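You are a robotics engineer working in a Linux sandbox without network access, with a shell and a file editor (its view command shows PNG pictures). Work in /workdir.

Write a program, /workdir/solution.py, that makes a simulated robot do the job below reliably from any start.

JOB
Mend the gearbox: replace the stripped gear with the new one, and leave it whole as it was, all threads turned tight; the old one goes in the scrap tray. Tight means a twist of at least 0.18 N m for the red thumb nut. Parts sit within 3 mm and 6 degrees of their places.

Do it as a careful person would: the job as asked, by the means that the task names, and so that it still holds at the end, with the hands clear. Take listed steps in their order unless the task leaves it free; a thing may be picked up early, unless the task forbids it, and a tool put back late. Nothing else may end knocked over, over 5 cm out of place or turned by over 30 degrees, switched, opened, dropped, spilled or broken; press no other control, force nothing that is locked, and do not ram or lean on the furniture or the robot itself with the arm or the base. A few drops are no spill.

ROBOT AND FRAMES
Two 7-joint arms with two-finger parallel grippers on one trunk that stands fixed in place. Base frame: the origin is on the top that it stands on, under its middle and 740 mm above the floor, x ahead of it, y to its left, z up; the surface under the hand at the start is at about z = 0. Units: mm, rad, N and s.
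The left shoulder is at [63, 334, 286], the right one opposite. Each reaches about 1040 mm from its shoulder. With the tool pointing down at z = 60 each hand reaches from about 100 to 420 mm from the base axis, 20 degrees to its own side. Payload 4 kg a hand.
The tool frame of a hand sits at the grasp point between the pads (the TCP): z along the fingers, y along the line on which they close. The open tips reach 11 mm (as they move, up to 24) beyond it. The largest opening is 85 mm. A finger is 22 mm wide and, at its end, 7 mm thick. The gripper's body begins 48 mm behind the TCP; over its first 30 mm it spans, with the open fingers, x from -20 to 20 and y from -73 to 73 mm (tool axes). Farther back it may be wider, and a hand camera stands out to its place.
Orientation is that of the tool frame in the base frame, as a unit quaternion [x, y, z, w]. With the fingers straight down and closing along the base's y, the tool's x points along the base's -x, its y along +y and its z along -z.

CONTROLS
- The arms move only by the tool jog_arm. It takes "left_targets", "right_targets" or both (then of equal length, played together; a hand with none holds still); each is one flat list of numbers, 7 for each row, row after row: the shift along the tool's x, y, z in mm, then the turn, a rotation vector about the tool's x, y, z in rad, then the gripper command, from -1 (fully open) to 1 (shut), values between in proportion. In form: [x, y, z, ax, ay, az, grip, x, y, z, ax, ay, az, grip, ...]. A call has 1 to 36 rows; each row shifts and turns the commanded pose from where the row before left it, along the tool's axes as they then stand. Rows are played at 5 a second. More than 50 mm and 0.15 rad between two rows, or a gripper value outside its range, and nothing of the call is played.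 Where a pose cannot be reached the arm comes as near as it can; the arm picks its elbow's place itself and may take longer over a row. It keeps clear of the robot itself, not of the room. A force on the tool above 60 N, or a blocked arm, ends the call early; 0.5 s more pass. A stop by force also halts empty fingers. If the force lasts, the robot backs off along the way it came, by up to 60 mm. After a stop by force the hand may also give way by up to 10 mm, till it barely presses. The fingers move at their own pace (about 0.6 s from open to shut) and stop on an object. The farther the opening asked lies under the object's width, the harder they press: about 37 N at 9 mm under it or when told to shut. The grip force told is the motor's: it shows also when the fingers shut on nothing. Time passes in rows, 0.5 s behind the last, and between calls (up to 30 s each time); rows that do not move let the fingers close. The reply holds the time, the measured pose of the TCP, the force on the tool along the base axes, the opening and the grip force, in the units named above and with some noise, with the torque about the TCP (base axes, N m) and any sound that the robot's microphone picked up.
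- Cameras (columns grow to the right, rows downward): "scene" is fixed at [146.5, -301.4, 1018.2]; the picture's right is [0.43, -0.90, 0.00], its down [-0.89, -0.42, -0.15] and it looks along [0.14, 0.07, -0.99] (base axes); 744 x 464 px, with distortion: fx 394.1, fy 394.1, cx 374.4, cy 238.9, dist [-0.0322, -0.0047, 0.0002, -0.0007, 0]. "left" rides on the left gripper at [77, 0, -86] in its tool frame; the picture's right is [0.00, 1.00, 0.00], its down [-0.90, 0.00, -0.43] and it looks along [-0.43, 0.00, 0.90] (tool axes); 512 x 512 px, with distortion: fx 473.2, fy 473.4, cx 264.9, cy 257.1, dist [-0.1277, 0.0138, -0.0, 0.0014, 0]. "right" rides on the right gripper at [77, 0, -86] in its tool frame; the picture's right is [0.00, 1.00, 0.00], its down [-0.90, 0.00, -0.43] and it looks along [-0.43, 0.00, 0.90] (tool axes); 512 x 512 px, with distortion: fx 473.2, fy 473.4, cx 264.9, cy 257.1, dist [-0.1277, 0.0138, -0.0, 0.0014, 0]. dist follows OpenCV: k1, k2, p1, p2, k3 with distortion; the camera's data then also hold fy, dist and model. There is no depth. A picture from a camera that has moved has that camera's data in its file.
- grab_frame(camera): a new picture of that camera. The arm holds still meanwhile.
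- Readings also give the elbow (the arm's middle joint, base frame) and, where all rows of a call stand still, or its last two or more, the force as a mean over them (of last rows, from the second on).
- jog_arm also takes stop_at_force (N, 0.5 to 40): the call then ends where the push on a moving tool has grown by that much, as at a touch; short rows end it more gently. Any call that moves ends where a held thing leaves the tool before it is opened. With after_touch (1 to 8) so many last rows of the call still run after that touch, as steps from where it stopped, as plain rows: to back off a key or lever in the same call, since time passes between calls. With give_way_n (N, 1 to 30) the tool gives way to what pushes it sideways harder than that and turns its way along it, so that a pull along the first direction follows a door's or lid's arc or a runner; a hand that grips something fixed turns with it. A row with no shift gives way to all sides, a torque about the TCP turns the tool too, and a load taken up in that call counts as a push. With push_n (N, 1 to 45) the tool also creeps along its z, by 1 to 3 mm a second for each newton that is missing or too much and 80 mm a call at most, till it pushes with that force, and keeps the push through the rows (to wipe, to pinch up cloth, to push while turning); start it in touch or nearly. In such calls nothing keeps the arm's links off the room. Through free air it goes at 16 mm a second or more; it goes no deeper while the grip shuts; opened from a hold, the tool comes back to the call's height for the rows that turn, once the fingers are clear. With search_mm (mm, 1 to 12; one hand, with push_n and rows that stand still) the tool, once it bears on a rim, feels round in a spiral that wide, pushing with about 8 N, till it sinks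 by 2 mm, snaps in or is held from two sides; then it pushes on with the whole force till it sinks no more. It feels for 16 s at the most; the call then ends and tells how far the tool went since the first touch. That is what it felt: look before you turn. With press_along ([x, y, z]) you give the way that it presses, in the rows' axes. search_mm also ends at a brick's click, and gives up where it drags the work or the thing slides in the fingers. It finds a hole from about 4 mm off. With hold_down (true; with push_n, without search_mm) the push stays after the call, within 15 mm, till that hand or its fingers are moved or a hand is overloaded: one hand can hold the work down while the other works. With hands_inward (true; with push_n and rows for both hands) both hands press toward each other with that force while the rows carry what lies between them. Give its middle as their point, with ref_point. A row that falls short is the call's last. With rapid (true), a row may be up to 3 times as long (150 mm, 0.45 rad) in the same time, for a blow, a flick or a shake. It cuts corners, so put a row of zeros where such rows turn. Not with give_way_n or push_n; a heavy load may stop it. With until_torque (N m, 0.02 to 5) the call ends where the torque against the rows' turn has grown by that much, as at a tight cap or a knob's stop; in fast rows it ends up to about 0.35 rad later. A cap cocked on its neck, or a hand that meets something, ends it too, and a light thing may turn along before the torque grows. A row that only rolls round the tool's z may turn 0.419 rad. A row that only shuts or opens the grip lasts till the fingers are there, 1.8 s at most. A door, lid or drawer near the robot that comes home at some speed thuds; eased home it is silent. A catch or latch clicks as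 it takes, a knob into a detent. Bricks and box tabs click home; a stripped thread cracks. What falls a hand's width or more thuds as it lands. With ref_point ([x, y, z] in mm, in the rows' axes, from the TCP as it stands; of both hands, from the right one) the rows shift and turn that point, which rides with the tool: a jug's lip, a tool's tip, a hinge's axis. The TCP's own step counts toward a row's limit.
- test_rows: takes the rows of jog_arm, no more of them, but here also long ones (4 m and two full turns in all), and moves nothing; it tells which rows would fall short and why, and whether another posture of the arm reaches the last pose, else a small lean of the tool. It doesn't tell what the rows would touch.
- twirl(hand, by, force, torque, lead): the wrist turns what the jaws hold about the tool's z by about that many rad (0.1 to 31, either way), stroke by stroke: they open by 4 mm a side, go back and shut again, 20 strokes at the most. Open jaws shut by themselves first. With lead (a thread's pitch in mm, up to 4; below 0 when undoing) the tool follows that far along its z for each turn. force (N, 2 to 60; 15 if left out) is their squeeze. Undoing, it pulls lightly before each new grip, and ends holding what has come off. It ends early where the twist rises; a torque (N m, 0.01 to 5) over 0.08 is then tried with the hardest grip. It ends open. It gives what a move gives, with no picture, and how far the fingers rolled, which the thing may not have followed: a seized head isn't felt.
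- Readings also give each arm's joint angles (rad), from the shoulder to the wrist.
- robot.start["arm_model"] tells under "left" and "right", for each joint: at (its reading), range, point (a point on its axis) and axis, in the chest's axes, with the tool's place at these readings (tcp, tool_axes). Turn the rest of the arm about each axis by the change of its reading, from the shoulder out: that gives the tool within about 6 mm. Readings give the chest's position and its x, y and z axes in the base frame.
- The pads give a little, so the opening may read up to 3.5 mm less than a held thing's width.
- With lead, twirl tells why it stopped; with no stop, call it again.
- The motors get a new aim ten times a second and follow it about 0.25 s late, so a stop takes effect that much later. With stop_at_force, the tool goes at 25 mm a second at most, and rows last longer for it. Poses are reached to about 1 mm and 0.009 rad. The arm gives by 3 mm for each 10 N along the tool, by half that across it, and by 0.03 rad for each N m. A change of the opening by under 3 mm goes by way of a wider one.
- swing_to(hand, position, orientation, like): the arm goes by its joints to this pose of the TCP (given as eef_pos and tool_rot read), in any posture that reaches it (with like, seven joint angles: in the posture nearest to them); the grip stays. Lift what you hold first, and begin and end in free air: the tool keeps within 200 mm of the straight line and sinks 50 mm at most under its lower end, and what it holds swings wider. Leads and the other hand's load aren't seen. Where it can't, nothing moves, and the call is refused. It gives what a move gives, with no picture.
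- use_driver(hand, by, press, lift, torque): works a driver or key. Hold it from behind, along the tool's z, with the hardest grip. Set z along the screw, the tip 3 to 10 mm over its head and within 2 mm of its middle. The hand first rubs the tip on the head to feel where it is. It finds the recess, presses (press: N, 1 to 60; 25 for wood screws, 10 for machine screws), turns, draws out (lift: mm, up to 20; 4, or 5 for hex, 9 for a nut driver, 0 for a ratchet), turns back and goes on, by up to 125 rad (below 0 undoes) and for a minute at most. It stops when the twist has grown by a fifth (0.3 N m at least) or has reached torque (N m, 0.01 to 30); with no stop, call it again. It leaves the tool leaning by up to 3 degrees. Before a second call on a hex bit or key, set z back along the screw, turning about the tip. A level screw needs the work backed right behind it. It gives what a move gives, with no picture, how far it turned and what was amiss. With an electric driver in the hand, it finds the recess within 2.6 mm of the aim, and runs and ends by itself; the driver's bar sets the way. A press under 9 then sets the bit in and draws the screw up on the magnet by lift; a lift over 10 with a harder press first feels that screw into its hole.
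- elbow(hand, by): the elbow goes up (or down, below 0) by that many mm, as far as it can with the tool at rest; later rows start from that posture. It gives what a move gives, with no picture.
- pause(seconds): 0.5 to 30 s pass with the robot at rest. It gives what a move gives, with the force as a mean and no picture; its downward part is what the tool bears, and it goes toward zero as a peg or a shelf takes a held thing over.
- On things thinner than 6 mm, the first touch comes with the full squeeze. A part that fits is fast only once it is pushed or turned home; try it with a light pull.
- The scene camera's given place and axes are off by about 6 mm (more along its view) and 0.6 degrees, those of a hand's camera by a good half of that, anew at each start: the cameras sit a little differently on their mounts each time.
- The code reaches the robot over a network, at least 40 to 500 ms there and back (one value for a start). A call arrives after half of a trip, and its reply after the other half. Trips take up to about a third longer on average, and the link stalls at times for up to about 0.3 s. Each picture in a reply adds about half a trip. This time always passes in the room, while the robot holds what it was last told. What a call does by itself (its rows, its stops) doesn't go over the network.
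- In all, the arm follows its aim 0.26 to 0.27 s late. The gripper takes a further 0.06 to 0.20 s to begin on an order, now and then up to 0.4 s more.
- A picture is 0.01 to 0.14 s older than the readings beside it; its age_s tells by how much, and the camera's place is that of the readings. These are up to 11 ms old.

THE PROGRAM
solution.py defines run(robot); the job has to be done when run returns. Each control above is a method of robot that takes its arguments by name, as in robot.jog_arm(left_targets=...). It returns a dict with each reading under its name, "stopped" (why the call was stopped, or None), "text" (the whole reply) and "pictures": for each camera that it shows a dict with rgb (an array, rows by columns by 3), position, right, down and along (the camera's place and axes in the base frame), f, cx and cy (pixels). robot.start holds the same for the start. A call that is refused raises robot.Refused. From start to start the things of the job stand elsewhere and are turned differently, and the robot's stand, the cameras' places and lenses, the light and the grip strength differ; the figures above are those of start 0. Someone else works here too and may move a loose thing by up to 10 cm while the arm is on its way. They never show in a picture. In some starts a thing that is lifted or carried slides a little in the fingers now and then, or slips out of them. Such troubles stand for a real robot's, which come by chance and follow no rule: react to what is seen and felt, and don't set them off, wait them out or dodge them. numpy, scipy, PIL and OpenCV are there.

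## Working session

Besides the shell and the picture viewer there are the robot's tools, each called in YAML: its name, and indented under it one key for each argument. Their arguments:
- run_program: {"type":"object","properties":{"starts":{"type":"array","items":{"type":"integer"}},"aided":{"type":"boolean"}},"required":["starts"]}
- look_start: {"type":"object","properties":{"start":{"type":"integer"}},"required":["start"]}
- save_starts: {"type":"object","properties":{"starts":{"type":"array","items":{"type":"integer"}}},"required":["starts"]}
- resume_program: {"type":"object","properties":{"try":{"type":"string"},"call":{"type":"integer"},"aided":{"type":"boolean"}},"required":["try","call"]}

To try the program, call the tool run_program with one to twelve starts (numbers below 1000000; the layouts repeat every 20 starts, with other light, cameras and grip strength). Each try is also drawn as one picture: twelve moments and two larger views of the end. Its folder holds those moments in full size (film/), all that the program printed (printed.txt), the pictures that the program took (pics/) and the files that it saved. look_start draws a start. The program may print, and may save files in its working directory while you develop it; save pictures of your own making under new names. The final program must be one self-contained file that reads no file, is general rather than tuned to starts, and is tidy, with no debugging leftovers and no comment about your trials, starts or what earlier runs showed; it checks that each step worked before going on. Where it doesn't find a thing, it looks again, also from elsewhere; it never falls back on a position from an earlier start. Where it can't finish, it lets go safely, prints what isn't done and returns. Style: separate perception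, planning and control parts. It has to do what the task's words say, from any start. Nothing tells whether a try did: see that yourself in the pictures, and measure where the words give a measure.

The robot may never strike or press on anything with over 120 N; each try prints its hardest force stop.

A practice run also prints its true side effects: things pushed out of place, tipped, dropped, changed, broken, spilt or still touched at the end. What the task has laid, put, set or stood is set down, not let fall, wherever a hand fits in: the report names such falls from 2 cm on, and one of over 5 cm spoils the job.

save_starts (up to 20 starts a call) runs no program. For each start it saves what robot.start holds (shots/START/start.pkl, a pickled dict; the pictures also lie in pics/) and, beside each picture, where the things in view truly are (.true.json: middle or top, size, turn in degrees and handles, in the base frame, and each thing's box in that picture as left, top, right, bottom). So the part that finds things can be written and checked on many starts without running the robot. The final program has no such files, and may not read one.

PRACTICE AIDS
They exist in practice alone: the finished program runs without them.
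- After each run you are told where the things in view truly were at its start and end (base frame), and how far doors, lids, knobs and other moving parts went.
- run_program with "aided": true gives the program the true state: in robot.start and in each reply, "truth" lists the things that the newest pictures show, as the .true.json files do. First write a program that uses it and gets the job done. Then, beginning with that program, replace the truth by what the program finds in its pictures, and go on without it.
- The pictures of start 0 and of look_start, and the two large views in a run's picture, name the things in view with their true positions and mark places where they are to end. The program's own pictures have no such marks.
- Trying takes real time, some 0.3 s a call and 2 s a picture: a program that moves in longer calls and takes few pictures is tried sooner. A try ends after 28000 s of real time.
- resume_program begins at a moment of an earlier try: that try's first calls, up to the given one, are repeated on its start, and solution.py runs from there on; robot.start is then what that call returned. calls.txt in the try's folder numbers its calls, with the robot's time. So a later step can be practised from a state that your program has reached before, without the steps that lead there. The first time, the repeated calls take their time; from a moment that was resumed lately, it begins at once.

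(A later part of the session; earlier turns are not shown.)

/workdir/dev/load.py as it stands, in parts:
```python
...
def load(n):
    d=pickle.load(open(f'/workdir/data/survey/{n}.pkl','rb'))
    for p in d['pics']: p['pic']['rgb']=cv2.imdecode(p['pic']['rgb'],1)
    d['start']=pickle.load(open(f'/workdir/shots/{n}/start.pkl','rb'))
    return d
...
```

```bash
cd /workdir; for f in S.py db.py pk.py load.py fake.py logging_wrap.py oracle.py mk.sh keep.sh; do echo "#### $f"; cat dev/$f; done
```

```text
#### S.py
import glob
for _f in sorted(glob.glob('/workdir/src/*.py')): exec(compile(open(_f).read(),_f,'exec'))
np.set_printoptions(precision=2,suppress=True,linewidth=200)
#### db.py
import S; from S import *; from pk import *; from load import sheet,ortho
K={k.name:k for k in (NUT,COVER,LONG_SLEEVE,SHORT_SLEEVE,ORANGE_GEAR,GREEN_GEAR,NEW_GEAR,OLD_GEAR)}
TN={NUT:'red thumb nut',COVER:'clear gearbox cover',LONG_SLEEVE:'long sleeve',SHORT_SLEEVE:'short sleeve',ORANGE_GEAR:'orange output gear',GREEN_GEAR:'green gear',NEW_GEAR:'new gear',OLD_GEAR:'stripped gear'}
np.set_printoptions(precision=2,suppress=True,linewidth=200)
def nearest(p,kind):
    c=[q for q in p['parts'] if q[0]==kind.name and q[2] is not None]
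    return min(c,key=lambda q:np.linalg.norm(q[2][:2,3]-p['tool'][:2,3]))
def truth(p,kind,near):
    c=[t for t in p['truth'] if t['name']==TN[kind]]
    return min(c,key=lambda t:np.linalg.norm(np.array(t['centre'])-near)) if c else None
def rect(v,pose,z,x0,x1,y0,y1,ppm):
    X,Y=np.meshgrid(np.arange(x0,x1,1/ppm),np.arange(y1,y0,-1/ppm)); P=carried(pose,np.dstack([X,Y,np.full_like(X,z)])); px=v.project(P).astype(np.float32)
    return cv2.remap(v.image,px[...,0],px[...,1],cv2.INTER_CUBIC),(v.inside(px,3)&~v.at(v.mask('fingers'),P))
#### pk.py
import pickle,cv2,numpy as np,glob
def pics(run):
    out=[]; f=open(run if run.endswith('.pk') else f'/workdir/runs/{run}/pics.pk','rb')
    while True:
        try: out.append(pickle.load(f))
        except Exception: return out
def rgb(p): return cv2.imdecode(p['pic']['rgb'],1)
import os
def run_pics(name): return pics(glob.glob(f'/workdir/data/*/{name}.pk')[0])
RUNS=sorted(os.path.basename(f)[:-3] for f in glob.glob('/workdir/data/runs/*.pk'))
def views(name,S):
    """all pictures of a run as Views with the run's final mounts"""
    P=run_pics(name); cams={k:S.Camera() for k in ('scene','left','right')}
    for p in P:
        if p['mount'] is not None and not np.allclose(p['mount'],np.eye(4)): cams[p['cam']].mount=p['mount']; cams[p['cam']].calibrated=True
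    for p in P:
        q=dict(p['pic']); q['rgb']=rgb(p); p['view']=S.View(q,cams[p['cam']],p['tool'],p['width']); p['run']=name
    for side in ('left','right'):
        Q=[p for p in P if p['cam']==side]
        if not Q: continue
        X=np.median([np.linalg.inv(p['tool'])@p['view'].given for p in Q],0); X=S.rigid(X[:3,3],S.Rotation.from_matrix(X[:3,:3]).as_rotvec())
        for p in Q: p['tool']=p['view'].tool=p['view'].given@np.linalg.inv(X)
    return P
#### load.py
import pickle, cv2, numpy as np
def load(n):
    d=pickle.load(open(f'/workdir/data/survey/{n}.pkl','rb'))
    for p in d['pics']: p['pic']['rgb']=cv2.imdecode(p['pic']['rgb'],1)
    d['start']=pickle.load(open(f'/workdir/shots/{n}/start.pkl','rb'))
    return d
ALL=[0,1,4,5,6,7,8,9,10,11,13,16]
def sheet(imgs,cols,scale,out):
    imgs=[cv2.resize(i,None,fx=scale,fy=scale,interpolation=cv2.INTER_AREA if scale<1 else cv2.INTER_CUBIC) for i in imgs]
    h=max(i.shape[0] for i in imgs); w=max(i.shape[1] for i in imgs); rows=-(-len(imgs)//cols)
    S=np.zeros((rows*h,cols*w,3),np.uint8)
    for k,i in enumerate(imgs):
        if i.ndim==2: i=np.dstack([i]*3)
        S[k//cols*h:k//cols*h+i.shape[0],k%cols*w:k%cols*w+i.shape[1]]=i
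    cv2.imwrite(out,S[...,::-1])
def ortho(v,pose,z,hx,hy,ppm,grid=10,gain=1.4):
    xs=np.arange(-hx,hx,1/ppm); ys=np.arange(hy,-hy,-1/ppm); X,Y=np.meshgrid(xs,ys)
    P=np.dstack([X,Y,np.full_like(X,z)])@pose[:3,:3].T+pose[:3,3]; px=v.project(P).astype(np.float32)
    im=np.clip(cv2.remap(v.image,px[...,0],px[...,1],cv2.INTER_CUBIC)*gain,0,255).astype(np.uint8)
    if grid:
        for x in np.arange(-(hx//grid)*grid,hx,grid):
            for y in np.arange(-(hy//grid)*grid,hy,grid):
                cv2.circle(im,(int(round((x+hx)*ppm)),int(round((hy-y)*ppm))),2 if x%50==0 and y%50==0 else 1,(255,255,0) if x%50==0 and y%50==0 else (0,255,0),-1)
    return im
#### fake.py
from S import *; from load import load,ALL,sheet
import sys,time,pickle,traceback,os
class Fake:
    class Refused(Exception): pass
    def __init__(s,start):
        s.start=start; s.t=0; s.pose={k:rigid(start[k+'_eef_pos'],Rotation.from_quat(start[k+'_tool_rot']).as_rotvec()) for k in ('left','right')}
        s.w={'left':85.,'right':85.}; s.job=None; s.trail=[]; s.turn=0; s.last=None
    def rep(s,stopped=None,fz=0):
        r=dict(stopped=stopped,text='',t=s.t)
        for h in s.job.hands:
            k=h.side; P=s.pose[k]; st=np.array([*P[:3,3],bearing(P[:2,1])+TURN/4,np.arctan2(P[2,0],-P[2,2])]); wr=h.arm.wrist(st); al=wr-h.arm.shoulder
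            up=np.cross(al,np.cross(UP,al)); roll=wrap(st[3]-h.arm.azimuth(st))
            r.update({k+'_eef_pos':P[:3,3].copy(),k+'_tool_rot':Rotation.from_matrix(P[:3,:3]).as_quat(),k+'_ft_force':[0,0,fz],k+'_gripper_width':s.w[k],k+'_joint angles':[0]*6+[roll*h.arm.roll_sign],k+'_elbow':h.arm.shoulder+al/2+200*up/np.linalg.norm(up)})
        return r
    def jog_arm(s,left_targets=None,right_targets=None,stop_at_force=None,until_torque=None,**k):
        side='left' if left_targets else 'right'; rows=np.reshape(left_targets or right_targets,(-1,7)); h=[h for h in s.job.hands if h.side==side][0]
        assert len(rows)<=36; s.t+=.8
        if np.abs(rows[:,2]).max()>.5: s.pull=rows[:,2].min()<-2.5 and rows[:,2].min()>-4
        for r in rows:
            if np.linalg.norm(r[:3])>50 or (np.linalg.norm(r[3:6])>.15 and (np.abs(r[[0,1,3,4]]).max()>0 or abs(r[5])>.419)): raise s.Refused(str(r))
        for r in rows:
            P0=s.pose[side]; P=P0@rigid(r[:3],r[3:6]); s.t+=max(.2,np.linalg.norm(r[:3])/25 if stop_at_force else 0)
            w=(1-r[6])/2*85; near=min((p for p in s.job.bench.parts if p.pose is not None),key=lambda p:np.linalg.norm(carried(p.pose,(0,0,p.kind.grip_height))-carried(P,(0,0,24))),default=Part(NUT))
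            s.w[side]=max(w,(h.load or near).kind.grip_width)
            if h.load and stop_at_force and P[2,3]<P0[2,3]:
                L=P@h.held; onseat=np.linalg.norm(L[:2,3]-h.load.seat[:2,3])<2; T=s.job.bench.tray
                floor=(79 if h.load.kind is NUT else h.load.seat[2,3]) if onseat else 4 if np.linalg.norm(L[:2,3]-T[:2,3])<40 else 0
                if L[2,3]<floor: P[2,3]+=floor-L[2,3]; s.pose[side]=P; s.turn=0; s.last=None; return s.rep("row's line")
            if h.load and h.load.kind is NUT and r[6]==1 and np.linalg.norm((P@h.held)[:2,3]-h.load.seat[:2,3])<2 and P[2,3]<115:
                if h.load.place=='seat':
                    if s.last is not h.load: s.turn=0; s.last=h.load
                    s.turn-=r[5]
                else:
                    s.turn+=r[5]
                    if until_torque and s.turn>35: s.pose[side]=P; return s.rep('torque')
            if h.load and h.load.kind is NUT and stop_at_force and P[2,3]>P0[2,3] and P[2,3]<118 and ((s.turn<34) if h.load.place=='seat' else s.turn>1 and s.last is not h.load): return s.rep("row's line")
            s.pose[side]=P; s.trail.append(P[:3,3].copy())
        att=False
        return s.rep(None,-6 if att else 0)
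    def test_rows(s,left_targets=None,right_targets=None):
        assert len(left_targets or right_targets)<=36*7,len(left_targets or right_targets)/7
        return dict(text='every row is in reach')
    def elbow(s,**k): return s.rep()
def dry(n):
    d=load(n); F=Fake(d['start']); J=F.job=Job(F); B=J.bench; H={h.side:h for h in J.hands}
    cams={'scene':J.scene_camera,**{k:h.camera for k,h in H.items()}}
    vs=[View(p['pic'],cams[p['cam']],p['tool'],p['width']) for p in d['pics']]; vs[12:12]=[View(d['start']['pictures']['scene'],cams['scene'])]
    sc=iter(vs[12:14]); 
    def scene(): v=next(sc); B.map.carve(v); return v
    def pano(h):
        r=vs[:6] if h.side=='left' else vs[6:12]
        for v in r: B.map.carve(v)
        az,rad=h.arm.as_polar(h.stance)[:2]; h.move(h.arm.polar(az,np.clip(rad,330,420),HIGH)); return r
    J.scene,J.panorama=scene,pano; cnt=[0]
    def look(): cnt[0]+=1; return vs[14+cnt[0]%len(vs[14:])]
    for h in J.hands: h.look=look
    g=d['truth']['new gear']; J.first_sight=lambda v:upright(*g['centre'][:2],0,np.radians(g['yaw']))
    J.recover=lambda t:print('RETRY',t); J.sight=lambda v,p:p.pose; J.note_hold=J.check_hold=lambda h:None
    marks=[]; lg=J.let_go; co=J.close_on; log=[]
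    def let_go(h,place,o): p=h.load; lg(h,place,o); marks.append(p.kind.solids(p.pose)); log.append('>%s%.1f/%.2f'%(place[:2],h.arm.as_polar(o.stance)[3],o.stance[4]))
    def close_on(h,p,o): co(h,p,o); log.append('| %s %s r%.1f c%.1f'%(p.kind.name[:3],h.side[0],h.arm.as_polar(o.stance)[3],o.cost))
    J.let_go,J.close_on=let_go,close_on; t0=time.time()
    try: J.mend()
    except Exception: print(traceback.format_exc()[-300:])
    print(n,J.main.side,'views',cnt[0],'sim %.0f cpu %.0f'%(F.t,time.time()-t0),' '.join(log))
    k=5; im=cv2.resize(cv2.applyColorMap((B.map.height/288*255).astype(np.uint8),cv2.COLORMAP_BONE),None,fx=k,fy=k,interpolation=0)
    X=np.moveaxis(np.indices(im.shape[:2]),0,-1)/k*8+B.map.CORNER-4
    for sol in B.solids()+sum(marks,[]): im[np.abs(sol.flat_distance(X))<1.5]=(255,200,0)
    tr=((np.array(F.trail)[:,1::-1]-B.map.CORNER[::-1]+4)/8*k).astype(np.int32)
    for a,b in zip(tr,tr[1:]):
        if np.linalg.norm(a-b)<40: cv2.line(im,tuple(a.tolist()),tuple(b.tolist()),(0,200,0),1)
    return im[::-1,::-1][100:,150:-150]
if __name__=='__main__':
    ims=[dry(int(n)) for n in sys.argv[2:]]; sheet(ims,2,0.85,sys.argv[1])
#### logging_wrap.py


# ---- development only: logging
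import pickle, time, traceback, functools
np.set_printoptions(precision=1, suppress=True, linewidth=220)
LOG=open('log.txt','w'); PICS=open('pics.pk','wb'); STATE=dict(t=0,calls=0,truth=[],tag='',job=None,real=time.time(),n=0)
def say(*a): print('%6.1f #%d'%(STATE['t'],STATE['calls']),*a,file=LOG,flush=True)
class Spy:
    def __init__(s,r): s.r=r; s.start=r.start; s.Refused=r.Refused
    def __getattr__(s,name):
        f=getattr(s.r,name)
        def call(**k):
            STATE['calls']+=1
            rep=f(**k); STATE['t']=rep.get('t',STATE['t']); STATE['truth']=rep.get('truth',[])
            if name=='grab_frame':
                p=dict(rep['pictures'][k['camera']]); p['rgb']=cv2.imencode('.png',p['rgb'])[1]; J=STATE['job']
                h=[h for h in J.hands if h.side==k['camera']]; h=h[0] if h else None
                pickle.dump(dict(n=STATE['n'],tag=STATE['tag'],cam=k['camera'],pic=p,truth=STATE['truth'],t=STATE['t'],tool=h and h.pose,width=h and h.width,mount=h and h.camera.mount,box=J.bench.box,
                    load=h and h.load and h.load.kind.name,held=h and h.held,parts=[(q.kind.name,q.place,q.pose) for q in J.bench.parts]),PICS); PICS.flush(); STATE['n']+=1
            elif name=='test_rows':
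                if 'every row' not in rep['text']: say('   test_rows:',rep['text'][:150])
            elif rep.get('stopped') or 'sound' in rep['text'] or 'short' in rep['text'] or 'leant' in rep['text']:
                side='left' if 'left_targets' in k or k.get('hand')=='left' else 'right'
                say('   reply',np.array(rep[side+'_eef_pos']),'F',np.array(rep[side+'_ft_force']),'w',rep[side+'_gripper_width'],' | '.join(l for l in rep['text'].split('\n') if not l.startswith(('left_','right_','chest','t:','left joints','right joints'))).split('; the commanded')[0].replace('the force on the tool changed by as much as was asked','touch')[:230])
            return rep
        return call
def brief(x):
    if isinstance(x,Hand): return x.side
    if isinstance(x,Part): return x.kind.name
    if isinstance(x,Kind): return x.name
    if isinstance(x,Option): return 'opt%s h%.2f l%.2f c%.1f'%(x.stance[:3],x.stance[3],x.stance[4],x.cost)
    if isinstance(x,np.ndarray) and x.shape==(4,4): return 'pose%s y%.1f t%.1f'%(x[:3,3],np.degrees(yaw_of(x)),np.degrees(np.arccos(min(1,abs(x[2,2])))))
    if isinstance(x,(float,np.floating)): return '%.2f'%x
    if isinstance(x,(str,int,bool,np.bool_,type(None))): return str(x)
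    if isinstance(x,(list,tuple)) and len(x)<4: return '['+','.join(brief(y) for y in x)+']'
    return '.'
def trace(cls,*names):
    for name in names:
        def wrapd(f,name):
            @functools.wraps(f)
            def g(self,*a,**k):
                old=STATE['tag']; STATE['tag']=old+'/'+name+''.join(':'+x.kind.name for x in a if isinstance(x,Part))
                try: r=f(self,*a,**k)
                except Exception as e: say('  '*old.count('/')+name,*map(brief,a),'RAISED',repr(e)[:150]); raise
                finally: STATE['tag']=old
                say('  '*old.count('/')+name,*map(brief,a),'->',brief(r)); return r
            return g
        if hasattr(cls,name): setattr(cls,name,wrapd(getattr(cls,name),name))
#### oracle.py

NAMES={NUT:'red thumb nut',COVER:'clear gearbox cover',LONG_SLEEVE:'long sleeve',SHORT_SLEEVE:'short sleeve',ORANGE_GEAR:'orange output gear',GREEN_GEAR:'green gear',NEW_GEAR:'new gear',OLD_GEAR:'stripped gear'}
OFF=np.zeros(3); SEEN={}
def true_pose(kind,near,truth=None):
    c=[t for t in (truth or STATE['truth']) if t['name']==NAMES[kind] and 'centre' in t]
    if not c: return None,None
    t=min(c,key=lambda t:np.linalg.norm(np.array(t['centre'])-near)); P=upright(*(np.array(t['centre'])+OFF-[0,0,kind.height/2]),np.radians(t['yaw']))
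    return P@upright({COVER:KNOB}.get(kind,0),{OLD_GEAR:-2}.get(kind,0)),t
def first_sight(self,views):
    t=SEEN['new gear']; c=SEEN['clear gearbox cover']; OFF[:2]=np.clip(self.bench.box[:2,3]-c['centre'][:2],-2,2)
    say('box',brief(self.bench.box),'off',OFF,'main',self.main.side,'tray',brief(self.bench.tray)); return true_pose(NEW_GEAR,np.zeros(3),[t])[0]
def sight(self,view,part):
    P,t=true_pose(part.kind,part.pose[:3,3])
    if P is None or np.linalg.norm(P[:3,3]-part.pose[:3,3])>110:
        say('   NOT IN TRUTH')
        if part.place!='table': return part.pose
        for v in self.views_of(self.active,part.pose[:3,3],330,(0,-2,2)):
            P,t=true_pose(part.kind,part.pose[:3,3])
            if P is not None: break
    d=P[:3,3]-part.pose[:3,3]; say('   truth',t['centre'],t['yaw'],t['tilt'],'d',d,'dyaw %.1f'%np.degrees(wrap(yaw_of(P)-yaw_of(part.pose))), 'MOVED' if np.linalg.norm(d)>4 else '')
    if np.linalg.norm(d[:2])>2: return upright(*P[:2,3],part.pose[2,3],yaw_of(P))
    return upright(*part.pose[:3,3],yaw_of(P)) if part.kind.teeth else part.pose
def note_hold(self,hand):
    hand.look(); P,t=true_pose(hand.load.kind,hand.load_pose[:3,3])
    if P is None: say('   NOT IN TRUTH'); return
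    d=(np.linalg.inv(hand.pose)@P)[:3,3]-hand.held[:3,3]; dy=wrap(yaw_of(P)-yaw_of(hand.load_pose))
    say('   hold w',hand.width,'held',hand.held[:3,3],'d',d,'dyaw %.1f'%np.degrees(dy),'tilt',t['tilt'],'miss',hand.pose[:3,3]-hand.stance[:3],'SLID' if np.linalg.norm(d)>3 or t['tilt']>2 else '')
    if np.linalg.norm(d)>3: hand.held[:3,3]+=d
    if hand.load.kind.teeth and abs(dy)>0.025: hand.held=hand.held@upright(0,0,0,dy)
def recover(self,trouble):
    hand=self.active; say('RECOVER',trouble); part=hand.load
    if part is None: return
    if hand.holding:
        if part.place!='hand': part.place='hand'
        self.park(hand); return
    hand.load=None; last=hand.pose[:3,3]*[1,1,0]; part.place='table'; part.pose=None; hand.set_opening(OPEN); hand.look(); self.scene()
    others=[p.pose[:3,3] for p in self.bench.parts if p.kind is part.kind and p is not part]; found=None
    for v in self.views_of(hand,last,330,(-2,0,2)):
        for t in STATE['truth']:
            if t['name']==NAMES[part.kind] and all(np.linalg.norm(np.array(t['centre'])[:2]-o[:2])>12 for o in others): found=t
    say('DROPPED',part.kind.name,'from',hand.pose[:3,3],last,found,'in box',found and carried(np.linalg.inv(self.bench.box),found['centre']))
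    if found is None: raise Stuck('lost')
    list(self.views_of(hand,np.array(found['centre']),170,(-2,-0.7,0.7,2)))
    if found['tilt']>5 and not (found['tilt']>175 and 'sleeve' in found['name']) or found['centre'][2]>part.kind.height/2+2: raise Stuck('tipped')
    part.pose=true_pose(part.kind,np.zeros(3),[found])[0]
Job.recover=recover
Job.first_sight,Job.sight,Job.note_hold,Job.check_hold=first_sight,sight,note_hold,note_hold
_look=Hand.look
def look(self):
    v=_look(self)
    for t in STATE['truth']:
        if 'centre' in t: SEEN.setdefault(t['name'],t)
    return v
Hand.look=look
trace(Job,'survey','activate','grasp','close_on','lift','set_down','approach_seat','insert','confirmed_span','is_attached','unscrew','screw_on','tighten','bring','sight','note_hold','check_hold','stroke')
def run(robot):
    job=STATE['job']=Job(Spy(robot))
    for t in robot.start['truth']:
        if 'centre' in t: SEEN.setdefault(t['name'],t)
    try: job.mend(); print('done')
    except Exception as e:
        say(traceback.format_exc()); print(repr(e))
        for h in job.hands: h.look()
        job.scene()
    say('real',time.time()-STATE['real'])
#### mk.sh
#!/bin/bash
cd /workdir; cat src/*.py dev/logging_wrap.py "$@" > solution.py; python3 -c "import ast;ast.parse(open('solution.py').read())" && wc -l solution.py
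#### keep.sh
#!/bin/bash
# keep pictures of the runs with the given prefix
for d in /workdir/runs/$1_*; do n=$(basename $d); mkdir -p /workdir/data/$n; cp -n $d/pics/* /workdir/data/$n/ 2>/dev/null; done
```

View /workdir/start0/pics/000_scene.png

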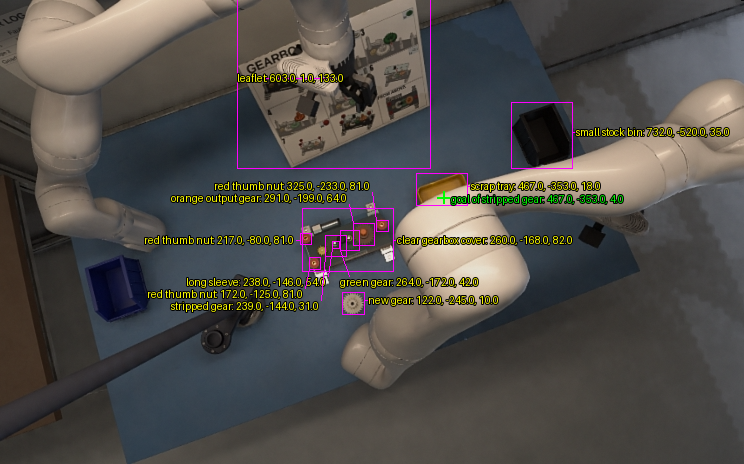

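```bash
cd /workdir; for f in e1.py e1s.py show.py v2.py drop_exp.py; do echo "#### $f"; cat dev/$f; done; cat shots/0/*scene*.true.json 2>/dev/null | python3 -c "
import json,sys
d=json.load(sys.stdin)
for t in (d if isinstance(d,list) else d.get('things',d)): print({k:t[k] for k in t if k in ('name','centre','size','top')})
"; ls shots/0
```

```text
#### e1.py
from db import *
import sys,time,pickle
rng=np.random.default_rng(0); rows=[]; neg=[]
for run in RUNS[int(sys.argv[1])::2]:
    P=views(run,S)
    for p in P:
        tag=p['tag']; v=p['view']
        if p['cam']=='scene' or not tag.startswith('/bring') or not v.camera.calibrated or 'recover' in tag: continue
        kind=K[tag.split('/')[1].split(':')[1]]
        if not any(q[0]==kind.name and q[2] is not None for q in p['parts']): continue
        if p['load']: pose=p['tool']@p['held']; sit='chk' if 'check' in tag else 'hold'
        else: pose=nearest(p,kind)[2]; sit='hover' if 'grasp' in tag.split('/')[-1] else 'after'
        t=truth(p,kind,pose[:3,3])
        if t is None or t['tilt']>4: continue
        T=upright(*(np.array(t['centre'])-[0,0,kind.height/2]),np.radians(t['yaw']))@upright({COVER:KNOB}.get(kind,0),{OLD_GEAR:-2}.get(kind,0))
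        if np.linalg.norm(T[:3,3]-pose[:3,3])>6: continue
        seat=np.linalg.norm(pose[:2,3]-p['box'][:2,3])<100 and kind is not OLD_GEAR or np.linalg.norm(pose[:2,3]-p['box'][:2,3])<40
        if kind is NUT and sit=='hold' and seat and 'close_on' not in tag: continue
        start=pose@upright(*rng.uniform(-1.5,1.5,2),0,rng.uniform(-.1,.1)); t0=time.time()
        sol=housing_solids(p['box']) if not p['load'] or sit=='hold' else ()
        M=measure(v,kind,start,4,sol); a,c,b=STATS
        if M is None: print('none',run,p['n']); continue
        if not p['load']:
            for k2,q in [(kind,pose@upright(0,0,0)@upright(*(rng.uniform(8,45)*direction(rng.uniform(0,7)))))]+[(k2,p['box']@upright(*SEATS[k2])) for k2 in (LONG_SLEEVE,SHORT_SLEEVE) if seat and kind in (GREEN_GEAR,NEW_GEAR,ORANGE_GEAR)]:
                if measure(v,k2,q,4 if k2 is kind else 1.5,sol) is not None: neg.append((k2.name,k2 is kind,*STATS))
        R=p['tool'][:3,:3]; per={GREEN_GEAR:TURN/12,ORANGE_GEAR:TURN/26}.get(kind,np.pi)
        rows.append(dict(run=run,n=p['n'],kind=kind.name,sit=sit+('S' if seat else 'T'),dp=(M[:3,3]-pose[:3,3])@R,dt=(M[:3,3]-T[:3,3])@R,dy=np.degrees(wrap(yaw_of(M)-yaw_of(T),per)),a=a,b=b,c=c,time=time.time()-t0,M=M,tool=p['tool']))
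pickle.dump(rows,open(f'/tmp/e1_{sys.argv[1]}.pk','wb'))
pickle.dump(neg,open(f'/tmp/neg_{sys.argv[1]}.pk','wb'))
#### e1s.py
import pickle,numpy as np
np.set_printoptions(precision=2,suppress=True,linewidth=200)
rows,neg=(sum((pickle.load(open(f'/tmp/{f}_{i}.pk','rb')) for i in (0,1)),[]) for f in ('e1','neg'))
for k in sorted({r['kind'] for r in rows}):
  for ss in (('hoverS','afterS'),('hoverT','afterT'),('holdS','chkT','holdT','chkS')):
    R=[r for r in rows if r['kind']==k and r['sit'] in ss]
    if not R: continue
    dp=np.array([r['dp'][:2] for r in R]); dy=np.array([r['dy'] for r in R]); a,b,c=(np.sort([r[x] for r in R]) for x in 'abc')
    print('%-13s %-6s %2d'%(k,ss[0],len(R)),'dp',np.median(dp,0),'share',a[[0,1,len(a)//2]],'col',c[[0,1,len(a)//2]],'b %s yaw %s'%(b[[0,1,len(a)//2]],np.sort(np.abs(dy))[-4:]) if k=='cover' else '')
  for same in (True,False):
    N=np.array([n[2:] for n in neg if n[0]==k and n[1]==same])
    if len(N): print('      neg',same,len(N),N[np.argsort(-N[:,0])[:4],:2].ravel())
#### show.py
from db import *
def overlay(v,outlines,pose,solids=(),scale=1.7,gain=1.8):
    im=cv2.resize(np.clip(255*(v.image/255*gain)**0.8,0,255).astype(np.uint8),None,fx=scale,fy=scale,interpolation=cv2.INTER_CUBIC)
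    for o in outlines:
        if o is None: continue
        o=o.shown(v,pose,solids)
        for q in ((v.project(carried(pose,o.points))+.5)*scale-.5).reshape(-1,2): cv2.circle(im,tuple((q*8).round().astype(int).tolist()),6,(255,255,0),-1,cv2.LINE_AA,3)
    return im
if __name__=='__main__':
    import pickle,sys
    rows=sum((pickle.load(open(f'/tmp/e1_{i}.pk','rb')) for i in (0,1)),[]); ims=[]
    for a in sys.argv[1:]:
        run,n=a.split(':'); r=[r for r in rows if r['run']=='015_start'+run and r['n']==int(n)][0]; v=views(r['run'],S)[int(n)]['view']; k=K[r['kind']]
        ims.append(overlay(v,outlines_of(k),r['M'],k.solids(r['M'])[:len(k.tiers)]))
    sheet(ims,2,1,'a.png')
#### v2.py
from db import *
import sys
P=views(sys.argv[1],S); ids=[int(a) for a in sys.argv[4:]]
ims=[]
for i in ids:
    im=np.clip(P[i]['view'].image*1.25,0,255).astype(np.uint8).copy(); cv2.putText(im,str(i),(4,20),0,0.7,(255,255,0),2); ims.append(im)
sheet(ims,int(sys.argv[2]),float(sys.argv[3]),'a.png')
#### drop_exp.py

rng=None
def dropped(job,hand,part):
    mode=rng.choice(['lean','fly','seat'],p=[.4,.35,.25] if part.kind is not COVER else [0,.6,.4]); STATE['tag']='/drop:%s:%s'%(part.kind.name,mode)
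    if part is job.new and mode=='seat': mode='lean'
    if mode=='seat':
        a=rng.uniform(0,TURN); hand.move(hand.stance+[*rng.uniform(2,16)*direction(a),0,0,0]); hand.set_opening(jaw_gap(part.kind))
    else:
        start=hand.stance; o=job.go(hand,parkings(job.bench,hand.arm,part,hand.held))
        if o is None: raise Stuck('no park')
        if mode=='lean':
            for sgn in (1,-1):
                st=hand.stance+[0,0,-8,0,sgn*rng.uniform(.6,.95)]
                if hand.can_follow([st]) and job.bench.clearance([tool_frame(st)],hand_spheres(40))[0]>10: hand.move(st); break
            up=hand.stance.copy(); hand.set_opening(jaw_gap(part.kind)); up[2]+=30; hand.move(up); up=up.copy(); up[4]=0; hand.move(up)
        else:
            d=start[:2]-hand.stance[:2]; d=d/np.linalg.norm(d); e=raised(hand.stance,25); hand.move(e); b=e+[*d*80,0,0,0]; hand.move(b)
            hand.play([(b+(e-b)*f,0 if f<.4 else jaw_gap(part.kind)) for f in (.33,.66,1,1.3)])
    last=hand.pose[:3,3]*[1,1,0]; hand.load=None; part.place='table'; part.pose=None; hand.set_opening(OPEN); hand.move(raised(hand.stance,50))
    others=[p.pose[:3,3] for p in job.bench.parts if p.kind is part.kind and p is not part]; found=None; base=STATE['tag']; STATE['tag']=base+'/far'
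    for v in job.views_of(hand,last,330,(-2,0,2)):
        for t in STATE['truth']:
            if t['name']==NAMES[part.kind] and all(np.linalg.norm(np.array(t['centre'])[:2]-o[:2])>12 for o in others): found=t
    say('DROP',part.kind.name,mode,'from',last,found and (found['centre'],found['tilt'],found['yaw'],found['size']),'in box',found and carried(np.linalg.inv(job.bench.box),found['centre']))
    if found is None: return
    STATE['tag']=base+'/near'; list(job.views_of(hand,np.array(found['centre'])+rng.uniform(-6,6,3),170,(-2,-0.7,0.7,2)))
    P=true_pose(part.kind,np.zeros(3),[found])[0]
    if found['tilt']>5 and part.kind is not COVER: P=rigid(np.array(found['centre'])-[part.kind.height/2,0,0],(0,np.pi/2,0))
    part.pose=P; STATE['tag']=''
    if np.abs(carried(np.linalg.inv(job.bench.box),found['centre'])[:2]/[100,55]).max()<1 and found['tilt']<3 and np.linalg.norm(P[:3,3]-part.seat[:3,3])<4:
        part.pose=upright(*part.seat[:3,3],yaw_of(P)); part.place='seat'; job.bring(part,'table')
def run(robot):
    global rng; rng=np.random.default_rng(int(abs(robot.start['left_eef_pos'][0])*10))
    job=STATE['job']=Job(Spy(robot))
    for t in robot.start['truth']:
        if 'centre' in t: SEEN.setdefault(t['name'],t)
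    job.survey(); hand=job.main
    for part in [job.new]+job.nuts+[job.cover,job.long,job.short,job.orange,job.green,job.old]:
        try:
            if part.kind is NUT:
                job.unscrew(part)
                if part is not job.nuts[2]: job.park(hand); continue
            else: job.lift(hand,job.grasp(hand,part,sorted(job.leans_for(hand,part,part.pose))))
            dropped(job,hand,part)
        except Exception as e:
            say(traceback.format_exc()[-400:]); STATE['tag']=''
            if part.kind in (NUT,COVER): break
            hand.load=None; hand.set_opening(50); hand.move(raised(hand.stance,70))
pics
start.pklTraceback (most recent call last):
  File "<string>", line 3, in <module>
    d=json.load(sys.stdin)
    return loads(fp.read(),
        cls=cls, object_hook=object_hook,
        parse_float=parse_float, parse_int=parse_int,
        parse_constant=parse_constant, object_pairs_hook=object_pairs_hook, **kw)
    return _default_decoder.decode(s)
           ~~~~~~~~~~~~~~~~~~~~~~~^^^
    obj, end = self.raw_decode(s, idx=_w(s, 0).end())
               ~~~~~~~~~~~~~~~^^^^^^^^^^^^^^^^^^^^^^^
    raise JSONDecodeError("Expecting value", s, err.value) from None
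json.decoder.JSONDecodeError: Expecting value: line 1 column 1 (char 0)
```

```bash
cd /workdir; grep -h "DROP" data/drops/*.txt | cut -c1-200 | head -80; for f in data/drops/*.txt; do echo $f $(grep -c DROP $f); done
```

```text
 195.1 #117 DROP new gear lean from [228.4  52.1   0. ] ([207.0, 76.0, 10.0], 0, -121.0, [56.0, 56.0, 20.0]) in box [-209.   134.7    9.3]
 574.3 #254 DROP thumb nut fly from [ 152.6 -261.2    0. ] None in box None
 153.3 #113 DROP new gear lean from [223.8 -38.5   0. ] ([196.0, -9.0, 10.0], 0, -172.0, [56.0, 56.0, 20.0]) in box [-243.4  -18.3   10. ]
 134.6 #110 DROP new gear fly from [223.3 243.1   0. ] ([281.0, 245.0, 10.0], 0, 150.0, [56.0, 56.0, 20.0]) in box [-196.    66.1   10. ]
 484.1 #253 DROP thumb nut lean from [175.6 223.4   0. ] ([176.0, 224.0, 9.0], 0, 6.0, [26.0, 26.0, 18.0]) in box [-175.   -38.9    9. ]
 548.7 #295 DROP cover fly from [ 429.8 -276.8    0. ] ([390.0, -234.0, 15.0], 0, -121.0, [212.0, 92.0, 29.0]) in box [283.  175.1  15. ]
 604.4 #331 DROP long sleeve seat from [210.2  67.9   0. ] ([209.0, 69.0, 54.0], 0, -90.0, [15.0, 15.0, 25.0]) in box [-20.   -5.9  54. ]
 658.9 #366 DROP short sleeve seat from [215.2  30.7   0. ] ([215.0, 27.0, 59.0], 5, -89.0, [15.0, 15.0, 14.0]) in box [22.   0.1 59. ]
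 722.9 #405 DROP orange gear fly from [ 504.6 -346.1    0. ] ([477.0, -309.0, 21.0], 0, 172.0, [56.0, 56.0, 42.0]) in box [358.  262.1  21. ]
 794.0 #447 DROP green gear fly from [250.4 366.9   0. ] ([249.0, 320.0, 10.0], 0, -120.0, [52.0, 52.0, 20.0]) in box [-271.    34.1   10. ]
 834.0 #476 DROP stripped gear seat from [229.7  77.    0. ] ([377.0, 100.0, 10.0], 0, -4.0, [56.0, 52.0, 20.0]) in box [-51.  162.1  10. ]
 153.0 #113 DROP new gear lean from [247.2 247.8   0. ] ([250.0, 256.0, 10.0], 0, -150.0, [56.0, 56.0, 20.0]) in box [-206.9   34.2    9.7]
 526.9 #255 DROP thumb nut fly from [392.3 -40.2   0. ] ([326.0, -43.0, 9.0], 0, 8.0, [26.0, 26.0, 18.0]) in box [ 92.1 110.1   8.7]
 590.1 #294 DROP cover seat from [199.8  60.3   0. ] ([109.0, 28.0, 23.0], 11, -81.0, [212.0, 92.0, 29.0]) in box [  21.  -106.9   22.7]
 662.1 #333 DROP long sleeve fly from [ 403.1 -203.6    0. ] ([365.0, -149.0, 13.0], 0, -150.0, [15.0, 15.0, 25.0]) in box [198.1 149.1  12.7]
 715.9 #374 DROP short sleeve lean from [175.2 223.2   0. ] ([174.0, 223.0, 7.0], 0, -120.0, [15.0, 15.0, 14.0]) in box [-174.   -41.8    6.7]
 782.9 #416 DROP orange gear fly from [ 406.6 -276.1    0. ] ([336.0, -232.0, 21.0], 0, -151.0, [56.0, 56.0, 42.0]) in box [281.1 120.1  20.7]
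 854.7 #459 DROP green gear lean from [ 464.1 -279.7    0. ] ([484.0, -273.0, 10.0], 0, -148.0, [52.0, 52.0, 20.0]) in box [322.1 268.1   9.7]
 922.0 #500 DROP stripped gear lean from [ 391.  -328.3    0. ] ([388.0, -331.0, 10.0], 0, -145.0, [56.0, 52.0, 20.0]) in box [380.1 172.1   9.7]
 133.7 #108 DROP new gear fly from [379.2  12.2   0. ] ([355.0, 63.0, 10.0], 0, 151.0, [56.0, 56.0, 20.0]) in box [-15.  138.8  10.1]
 495.0 #251 DROP thumb nut fly from [330.5 245.6   0. ] ([307.0, 189.0, 9.0], 0, 16.0, [26.0, 26.0, 18.0]) in box [-140.9   90.7    9.1]
 557.0 #292 DROP cover seat from [216.6  75.6   0. ] ([216.0, 65.0, 97.0], 3, -90.0, [212.0, 92.0, 29.0]) in box [-16.8  -0.2  97.1]
 163.0 #108 DROP new gear fly from [230.6 229.3   0. ] ([271.0, 279.0, 10.0], 0, 1.0, [56.0, 56.0, 20.0]) in box [-230.8   57.     9.6]
 536.0 #250 DROP thumb nut lean from [ 321.1 -114.1    0. ] ([213.0, -77.0, 9.0], 180, 137.0, [26.0, 26.0, 18.0]) in box [125.2  -1.3   8.6]
 590.9 #282 DROP cover fly from [ 431.5 -299.3    0. ] ([406.0, -271.0, 15.0], 0, -89.0, [212.0, 92.0, 29.0]) in box [319.4 191.5  14.6]
 662.2 #324 DROP long sleeve lean from [ 321.5 -112.5    0. ] ([322.0, -113.0, 13.0], 0, -120.0, [15.0, 15.0, 25.0]) in box [161.3 107.6  12.6]
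 732.4 #365 DROP short sleeve fly from [365.1 114.7   0. ] ([316.0, 94.0, 7.0], 0, -120.0, [15.0, 15.0, 14.0]) in box [-45.7 101.8   6.6]
 811.7 #410 DROP orange gear lean from [368.3 175.5   0. ] ([393.0, 141.0, 21.0], 0, -30.0, [56.0, 56.0, 42.0]) in box [-92.6 178.9  20.6]
 888.9 #453 DROP green gear lean from [368.4 247.8   0. ] ([368.0, 250.0, 10.0], 0, -60.0, [52.0, 52.0, 20.0]) in box [-201.7  154.     9.6]
 958.2 #493 DROP stripped gear seat from [213.8  69.    0. ] ([145.0, 58.0, 12.0], 170, -41.0, [56.0, 52.0, 20.0]) in box [ -9.9 -69.2  11.6]
 161.3 #113 DROP new gear lean from [177.5  80.2   0. ] ([162.0, 95.0, 10.0], 0, -150.0, [56.0, 56.0, 20.0]) in box [-204.9  116.8   10.2]
 547.0 #257 DROP thumb nut seat from [ 289.  -199.2    0. ] ([289.0, -197.0, 86.0], 0, 161.0, [26.0, 26.0, 18.0]) in box [91.3 -0.1 86.2]
 632.8 #294 DROP cover fly from [ 249.5 -364.1    0. ] ([252.0, -332.0, 15.0], 0, -30.0, [212.0, 92.0, 29.0]) in box [ 160.5 -121.8   15.2]
 702.5 #334 DROP long sleeve fly from [366.1 -54.5   0. ] ([309.0, -74.0, 13.0], 0, -90.0, [15.0, 15.0, 25.0]) in box [ 18.5 101.1  13.2]
 769.8 #374 DROP short sleeve fly from [251.1  80.5   0. ] ([246.0, 7.0, 7.0], 0, -30.0, [15.0, 15.0, 14.0]) in box [-83.3 113.8   7.2]
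 840.8 #414 DROP orange gear fly from [276.4 199.    0. ] ([273.0, 138.0, 21.0], 0, 31.0, [56.0, 56.0, 42.0]) in box [-156.8  225.6   21.2]
 912.1 #451 DROP green gear lean from [297.3 247.1   0. ] ([276.0, 247.0, 10.0], 0, 7.0, [52.0, 52.0, 20.0]) in box [-231.7  304.9   10.2]
 995.0 #497 DROP stripped gear lean from [  55.1 -184.3    0. ] ([-3.0, -169.0, 10.0], 0, 3.0, [56.0, 52.0, 20.0]) in box [-135.1 -186.6   10.2]
 142.1 #110 DROP new gear fly from [222.6 259.9   0. ] ([173.0, 227.0, 10.0], 0, -90.0, [56.0, 56.0, 20.0]) in box [-179.1  -43.4    9.7]
 516.8 #254 DROP thumb nut lean from [ 392.8 -304.     0. ] ([318.0, -333.0, 9.0], 180, -47.0, [26.0, 26.0, 18.0]) in box [380.9 101.4   8.7]
 572.0 #291 DROP cover seat from [223.5  72.7   0. ] ([220.0, 62.0, 97.0], 3, -90.0, [212.0, 92.0, 29.0]) in box [-14.1   3.6  96.7]
 160.0 #111 DROP new gear lean from [223.1 247.5   0. ] ([234.0, 287.0, 10.0], 0, 60.0, [56.0, 56.0, 20.0]) in box [-238.7   19.7    9.8]
 548.4 #256 DROP thumb nut lean from [151.7 224.1   0. ] ([64.0, 253.0, 9.0], 180, 114.0, [26.0, 26.0, 18.0]) in box [-204.6 -150.3    8.8]
 598.5 #281 DROP cover fly from [ 502.1 -276.3    0. ] ([463.0, -241.0, 15.0], 0, -90.0, [212.0, 92.0, 29.0]) in box [289.3 248.8  14.8]
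 668.0 #318 DROP long sleeve seat from [219.  89.   0.] ([259.0, 87.0, 27.0], 81, 97.0, [15.0, 15.0, 25.0]) in box [-38.7  44.7  26.8]
 724.6 #358 DROP short sleeve lean from [176.4 223.3   0. ] ([176.0, 222.0, 7.0], 0, -120.0, [15.0, 15.0, 14.0]) in box [-173.7  -38.3    6.8]
 797.5 #399 DROP orange gear fly from [ 324.3 -328.2    0. ] ([313.0, -283.0, 21.0], 0, -150.0, [56.0, 56.0, 42.0]) in box [331.3  98.8  20.8]
 877.1 #442 DROP green gear lean from [ 483.8 -449.9    0. ] ([500.0, -453.0, 10.0], 0, 180.0, [52.0, 52.0, 20.0]) in box [501.2 285.9   9.8]
 960.9 #481 DROP stripped gear seat from [219.1  84.6   0. ] ([264.0, 105.0, 33.0], 180, 14.0, [56.0, 52.0, 20.0]) in box [-56.7  49.7  32.8]
data/drops/020_start0.txt 2
data/drops/020_start1.txt 1
data/drops/020_start10.txt 0
data/drops/020_start12.txt 8
data/drops/020_start17.txt 8
data/drops/020_start18.txt 3
data/drops/020_start2.txt 8
data/drops/020_start6.txt 8
data/drops/020_start7.txt 3
data/drops/020_start9.txt 8
```

```bash
cd /workdir; grep -H -E "SLID|DROPPED|MOVED" data/runs/*.txt | cut -c1-230 | head -40; echo; sed -n 1,75p data/runs/015_start9.txt | cut -c1-200
```

```text
data/runs/013_start0.txt: 369.8 #173    hold w 25.8 held [-0.  0. 30.] d [-0.1 -0.7 -0.4] dyaw 175.0 tilt 3 miss [-0.1  0.1  0.8] SLID
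data/runs/013_start0.txt: 380.6 #178    hold w 25.8 held [-0.  0. 30.] d [-2.   0.2  0.3] dyaw 174.4 tilt 3 miss [-1.1  0.3 -1.7] SLID
data/runs/013_start17.txt: 230.6 #128    hold w 24.9 held [-2.4 -0.  31. ] d [ 4.9 -0.3 -0.1] dyaw 125.1 tilt 1 miss [-1.6 -0.1  0.9] SLID
data/runs/013_start17.txt: 469.9 #228    hold w 25.9 held [-0.3  0.7 29.9] d [ 2.6 -0.7 -0.5] dyaw 126.7 tilt 2 miss [-0.6 -0.1 -0.5] SLID
data/runs/013_start17.txt: 497.1 #249    hold w 22.1 held [ 0.3  0.  35.9] d [ 0.1 -2.6  0.8] dyaw 0.0 tilt 0 miss [ 1.8  0.4 -1.7] SLID
data/runs/013_start17.txt: 816.2 #475    hold w 22.1 held [ 0.7  0.  35.8] d [ 0.1 -2.7 -0.5] dyaw -0.1 tilt 0 miss [-0.4  0.4 -0.6] SLID
data/runs/013_start17.txt: 850.8 #504    hold w 25.2 held [ 0.6  0.  28.9] d [-3.1  1.3 -0.3] dyaw 125.5 tilt 0 miss [ 0.2 -1.  -0.6] SLID
data/runs/013_start17.txt:1013.4 #564    hold w 25.4 held [ 0.1  0.  29.2] d [-2.2  1.3  1.2] dyaw 0.2 tilt 1 miss [0.3 0.3 1.2] SLID
data/runs/013_start17.txt:1160.7 #621    hold w 25.6 held [-0.7  0.  29.9] d [-2.6  0.3  0. ] dyaw 127.2 tilt 1 miss [-0.4  1.3  0.7] SLID
data/runs/013_start17.txt:1297.0 #662    truth [215.0, -44.0, 81.0] -80.0 0 d [ 1.   3.3 -0.3] dyaw 18.9 MOVED
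data/runs/015_start1.txt: 454.1 #205    hold w 25.8 held [ 1.  -1.4 28.3] d [-1.7  2.5  0.8] dyaw -77.3 tilt 0 miss [-0.9  1.4  0.8] SLID
data/runs/015_start10.txt: 629.0 #342 DROPPED stripped gear from [134.5 122.4 225.4] [165.4 129.5   0. ] {'name': 'stripped gear', 'centre': [167.0, 129.0, 31.0], 'size': [56.0, 52.0, 20.0], 'yaw': -90.0, 'tilt': 0, 'foot_top_z': 
data/runs/015_start11.txt: 627.5 #312 DROPPED green gear from [ 287.4 -151.2  226.6] [ 264.9 -173.3    0. ] {'name': 'green gear', 'centre': [372.0, -132.0, 10.0], 'size': [52.0, 52.0, 20.0], 'yaw': -71.0, 'tilt': 0, 'foot_top_z':
data/runs/015_start11.txt: 858.5 #470    hold w 21.7 held [ 0.2  0.  35.6] d [-0.7  2.8 -0.8] dyaw 0.0 tilt 0 miss [ 0.4  1.5 -1.3] SLID
data/runs/015_start16.txt: 336.4 #156    hold w 24.9 held [-0.4  0.3 28.5] d [3.7 0.2 0.6] dyaw 82.0 tilt 1 miss [-0.4 -0.4 -0.7] SLID
data/runs/015_start16.txt: 447.7 #195    hold w 25.9 held [-1.5  0.1 27.9] d [5.  0.7 0.6] dyaw 84.0 tilt 0 miss [-1.3 -0.6 -1.3] SLID
data/runs/015_start16.txt: 459.7 #200    hold w 25.9 held [ 3.5  0.7 28.5] d [-2.7 -2.4  0.5] dyaw 84.4 tilt 0 miss [-0.4 -0.5  0.5] SLID
data/runs/015_start2.txt: 667.1 #343    truth [280.0, 222.0, 10.0] -3.0 0 d [  1. -56.   0.] dyaw 5.0 MOVED
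data/runs/015_start5.txt: 420.2 #196    hold w 0.0 held [-0.3 -0.4 29.2] d [17.5  0.9 65.8] dyaw -40.1 tilt 90 miss [ 0.   0.3 -0.2] SLID
data/runs/015_start5.txt: 427.7 #202    truth [277.0, -9.0, 13.0] -160.0 90 d [ 1.1 -1.   4. ] dyaw -40.1 MOVED
data/runs/015_start5.txt: 506.5 #262 DROPPED short sleeve from [ 240.4 -237.8  226. ] [ 215.2 -258.4    0. ] {'name': 'short sleeve', 'centre': [215.0, -258.0, 59.0], 'size': [15.0, 15.0, 14.0], 'yaw': -92.0, 'tilt': 0, 'foot_top_
data/runs/015_start6.txt: 726.1 #389    truth [26.0, -249.0, 21.0] -2.0 0 d [-31.4 -64.5   0. ] dyaw -4.0 MOVED
data/runs/015_start7.txt: 650.3 #358    hold w 27.1 held [ 0.7  0.  35.4] d [-0.1  1.5 -4.1] dyaw 0.2 tilt 0 miss [-0.3 -0.1  2.9] SLID
data/runs/015_start7.txt: 705.2 #402    truth [336.0, 95.0, 13.0] 149.0 0 d [-7.  87.1  0.5] dyaw -1.1 MOVED
data/runs/015_start8.txt: 199.9 #109    hold w 25.3 held [-0.4 -0.6 29.1] d [ 3.1  1.6 -0.9] dyaw 124.6 tilt 1 miss [ 1.  -0.5  0.1] SLID
data/runs/015_start9.txt: 995.8 #525    hold w 25.7 held [ 0.5  0.  29. ] d [3.1 0.9 0.7] dyaw 129.6 tilt 2 miss [-1.5 -0.1  0.5] SLID
data/runs/015_start9.txt:1132.6 #564    truth [247.0, 140.0, 81.0] -73.0 0 d [-2.1 -3.8 -0.3] dyaw 18.8 MOVED

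  37.6 #30   activate right -> None
 112.2 #82 box pose[214.2  48.3   0.3] y-90.0 t0.0 off [-0.8  0.3  0. ] main right tray pose[ 148.8 -113.5    0. ] y171.6 t0.0
 112.2 #82 survey -> None
 112.2 #82   activate right -> None
 122.8 #86     confirmed_span right thumb nut 0.00 . -> [-0.88,3.52]
 131.5 #94    hold w 25.1 held [ 1.   0.  29.4] d [-0.  -1.   0.3] dyaw 0.0 tilt 0 miss [ 0.6 -1.3  0.5] 
 131.5 #94       note_hold right -> None
 131.5 #94     close_on right thumb nut opt[182.3 140.4 101.2] h1.32 l0.00 c0.0 -> None
 140.2 #96     stroke right thumb nut -0.88 3.52 72.00 -> 4.40
 150.2 #98     stroke right thumb nut -0.88 3.52 72.70 -> 4.40
 160.1 #100     stroke right thumb nut -0.88 3.52 73.40 -> 4.40
 169.9 #102     stroke right thumb nut -0.88 3.52 74.10 -> 4.40
 179.7 #104     stroke right thumb nut -0.88 3.52 74.80 -> 4.40
 189.6 #106     stroke right thumb nut -0.88 3.52 75.50 -> 4.40
 199.7 #108     stroke right thumb nut -0.88 3.52 76.20 -> 4.40
 209.9 #110     stroke right thumb nut -0.88 3.52 76.90 -> 4.40
 212.1 #111     is_attached right -> False
 212.1 #112    hold w 25.2 held [-1.1  0.4 29.6] d [ 1.9  0.7 -1.4] dyaw 125.0 tilt 2 miss [-0.9 -0.9  0.4] 
 212.1 #112     note_hold right -> None
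 214.9 #113     lift right opt[182.3 140.4 113.8] h3.52 l0.00 c0.0 -> None
 214.9 #113   unscrew thumb nut -> None
 222.7 #117    hold w 25.2 held [-1.1  0.4 29.6] d [ 1.6 -1.3 -1.7] dyaw 125.0 tilt 2 miss [ 0.2 -0.4  0.3] 
 222.7 #117     check_hold right -> None
 228.9 #120    reply [223.5 225.   28.7] F [ 0.3  0.2 -0.3] w 25.2 stopped in row 8 (right hand): touch
 231.6 #123    truth [223.0, 225.0, 9.0] 5.0 0 d [-1.6  1.5  0. ] dyaw 124.9 
 231.6 #123     sight . thumb nut -> pose[222.2 225.3   0. ] y5.0 t0.0
 231.6 #123   set_down right . table -> None
 231.6 #123 bring thumb nut table -> None
 231.6 #123   activate right -> None
 234.7 #127     confirmed_span right thumb nut 0.00 . -> [-1.01,3.39]
 242.7 #134    hold w 25.9 held [-0.1  0.  29.5] d [-0.  -0.8  0.3] dyaw 0.0 tilt 0 miss [ 0.7 -0.2  0.6] 
 242.7 #134       note_hold right -> None
 242.7 #134     close_on right thumb nut opt[246.3 140.3 101.2] h1.19 l0.00 c0.0 -> None
 251.5 #136     stroke right thumb nut -1.01 3.39 72.00 -> 4.40
 262.0 #138     stroke right thumb nut -1.01 3.39 72.70 -> 4.40
 272.0 #140     stroke right thumb nut -1.01 3.39 73.40 -> 4.40
 282.6 #142     stroke right thumb nut -1.01 3.39 74.10 -> 4.40
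 292.9 #144     stroke right thumb nut -1.01 3.39 74.80 -> 4.40
 303.0 #146     stroke right thumb nut -1.01 3.39 75.50 -> 4.40
 313.3 #148     stroke right thumb nut -1.01 3.39 76.20 -> 4.40
 323.3 #150     stroke right thumb nut -1.01 3.39 76.90 -> 4.40
 325.5 #151     is_attached right -> False
 325.5 #152    hold w 26.2 held [ 0.1 -0.5 30.1] d [ 2.   0.5 -1.4] dyaw 129.0 tilt 0 miss [0.  0.4 0.9] 
 325.5 #152     note_hold right -> None
 328.4 #153     lift right opt[246.3 140.3 113.8] h3.39 l0.00 c0.0 -> None
 328.4 #153   unscrew thumb nut -> None
 336.8 #157    hold w 26.2 held [ 0.1 -0.5 30.1] d [ 1.7 -0.7 -1.6] dyaw 128.7 tilt 0 miss [0.4 0.7 0.4] 
 336.8 #157     check_hold right -> None
 343.2 #160    reply [ 296.4 -136.4   29. ] F [-0.1  0.5 -0.7] w 26.2 stopped in row 10 (right hand): touch
 345.8 #163    truth [297.0, -135.0, 9.0] 9.0 0 d [0.2 1.6 0. ] dyaw 128.7 
 345.8 #163     sight . thumb nut -> pose[ 296.  -136.3    0. ] y-119.7 t0.0
 345.8 #163   set_down right . table -> None
 345.8 #163 bring thumb nut table -> None
 345.8 #163   activate right -> None
 349.2 #167     confirmed_span right thumb nut 0.00 . -> [-1.12,3.28]
 358.2 #175    hold w 25.9 held [-0.5  0.  28.9] d [ 0.  -1.   0.3] dyaw 0.0 tilt 0 miss [ 1. -0. -0.] 
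 358.2 #175       note_hold right -> None
 358.2 #175     close_on right thumb nut opt[214.2 -43.7 101.2] h1.08 l0.00 c0.0 -> None
 366.6 #177     stroke right thumb nut -1.12 3.28 72.00 -> 4.40
 375.9 #179     stroke right thumb nut -1.12 3.28 72.70 -> 4.40
 385.4 #181     stroke right thumb nut -1.12 3.28 73.40 -> 4.40
 395.5 #183     stroke right thumb nut -1.12 3.28 74.10 -> 4.40
 405.3 #185     stroke right thumb nut -1.12 3.28 74.80 -> 4.40
 415.8 #187     stroke right thumb nut -1.12 3.28 75.50 -> 4.40
 426.3 #189     stroke right thumb nut -1.12 3.28 76.20 -> 4.40
 436.1 #191     stroke right thumb nut -1.12 3.28 76.90 -> 4.40
 438.4 #192     is_attached right -> False
 438.4 #193    hold w 25.7 held [-0.1 -0.8 28.8] d [1.8 1.3 0.6] dyaw 127.0 tilt 1 miss [-0.2  0.9 -0.4] 
 438.4 #193     note_hold right -> None
 441.2 #194     lift right opt[214.2 -43.7 113.8] h3.28 l0.00 c0.0 -> None
 441.2 #194   unscrew thumb nut -> None
 451.1 #198    hold w 25.7 held [-0.1 -0.8 28.8] d [ 0.1 -0.2  0.3] dyaw 127.0 tilt 1 miss [ 0.   0.  -1.7] 
 451.1 #198     check_hold right -> None
 457.2 #201    reply [ 368.5 -208.4   29.4] F [-0.8 -0.8  0.9] w 25.7 stopped in row 8 (right hand): touch
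 459.8 #204    truth [369.0, -208.0, 9.0] -53.0 0 d [-0.1  0.   0. ] dyaw 127.0 
```

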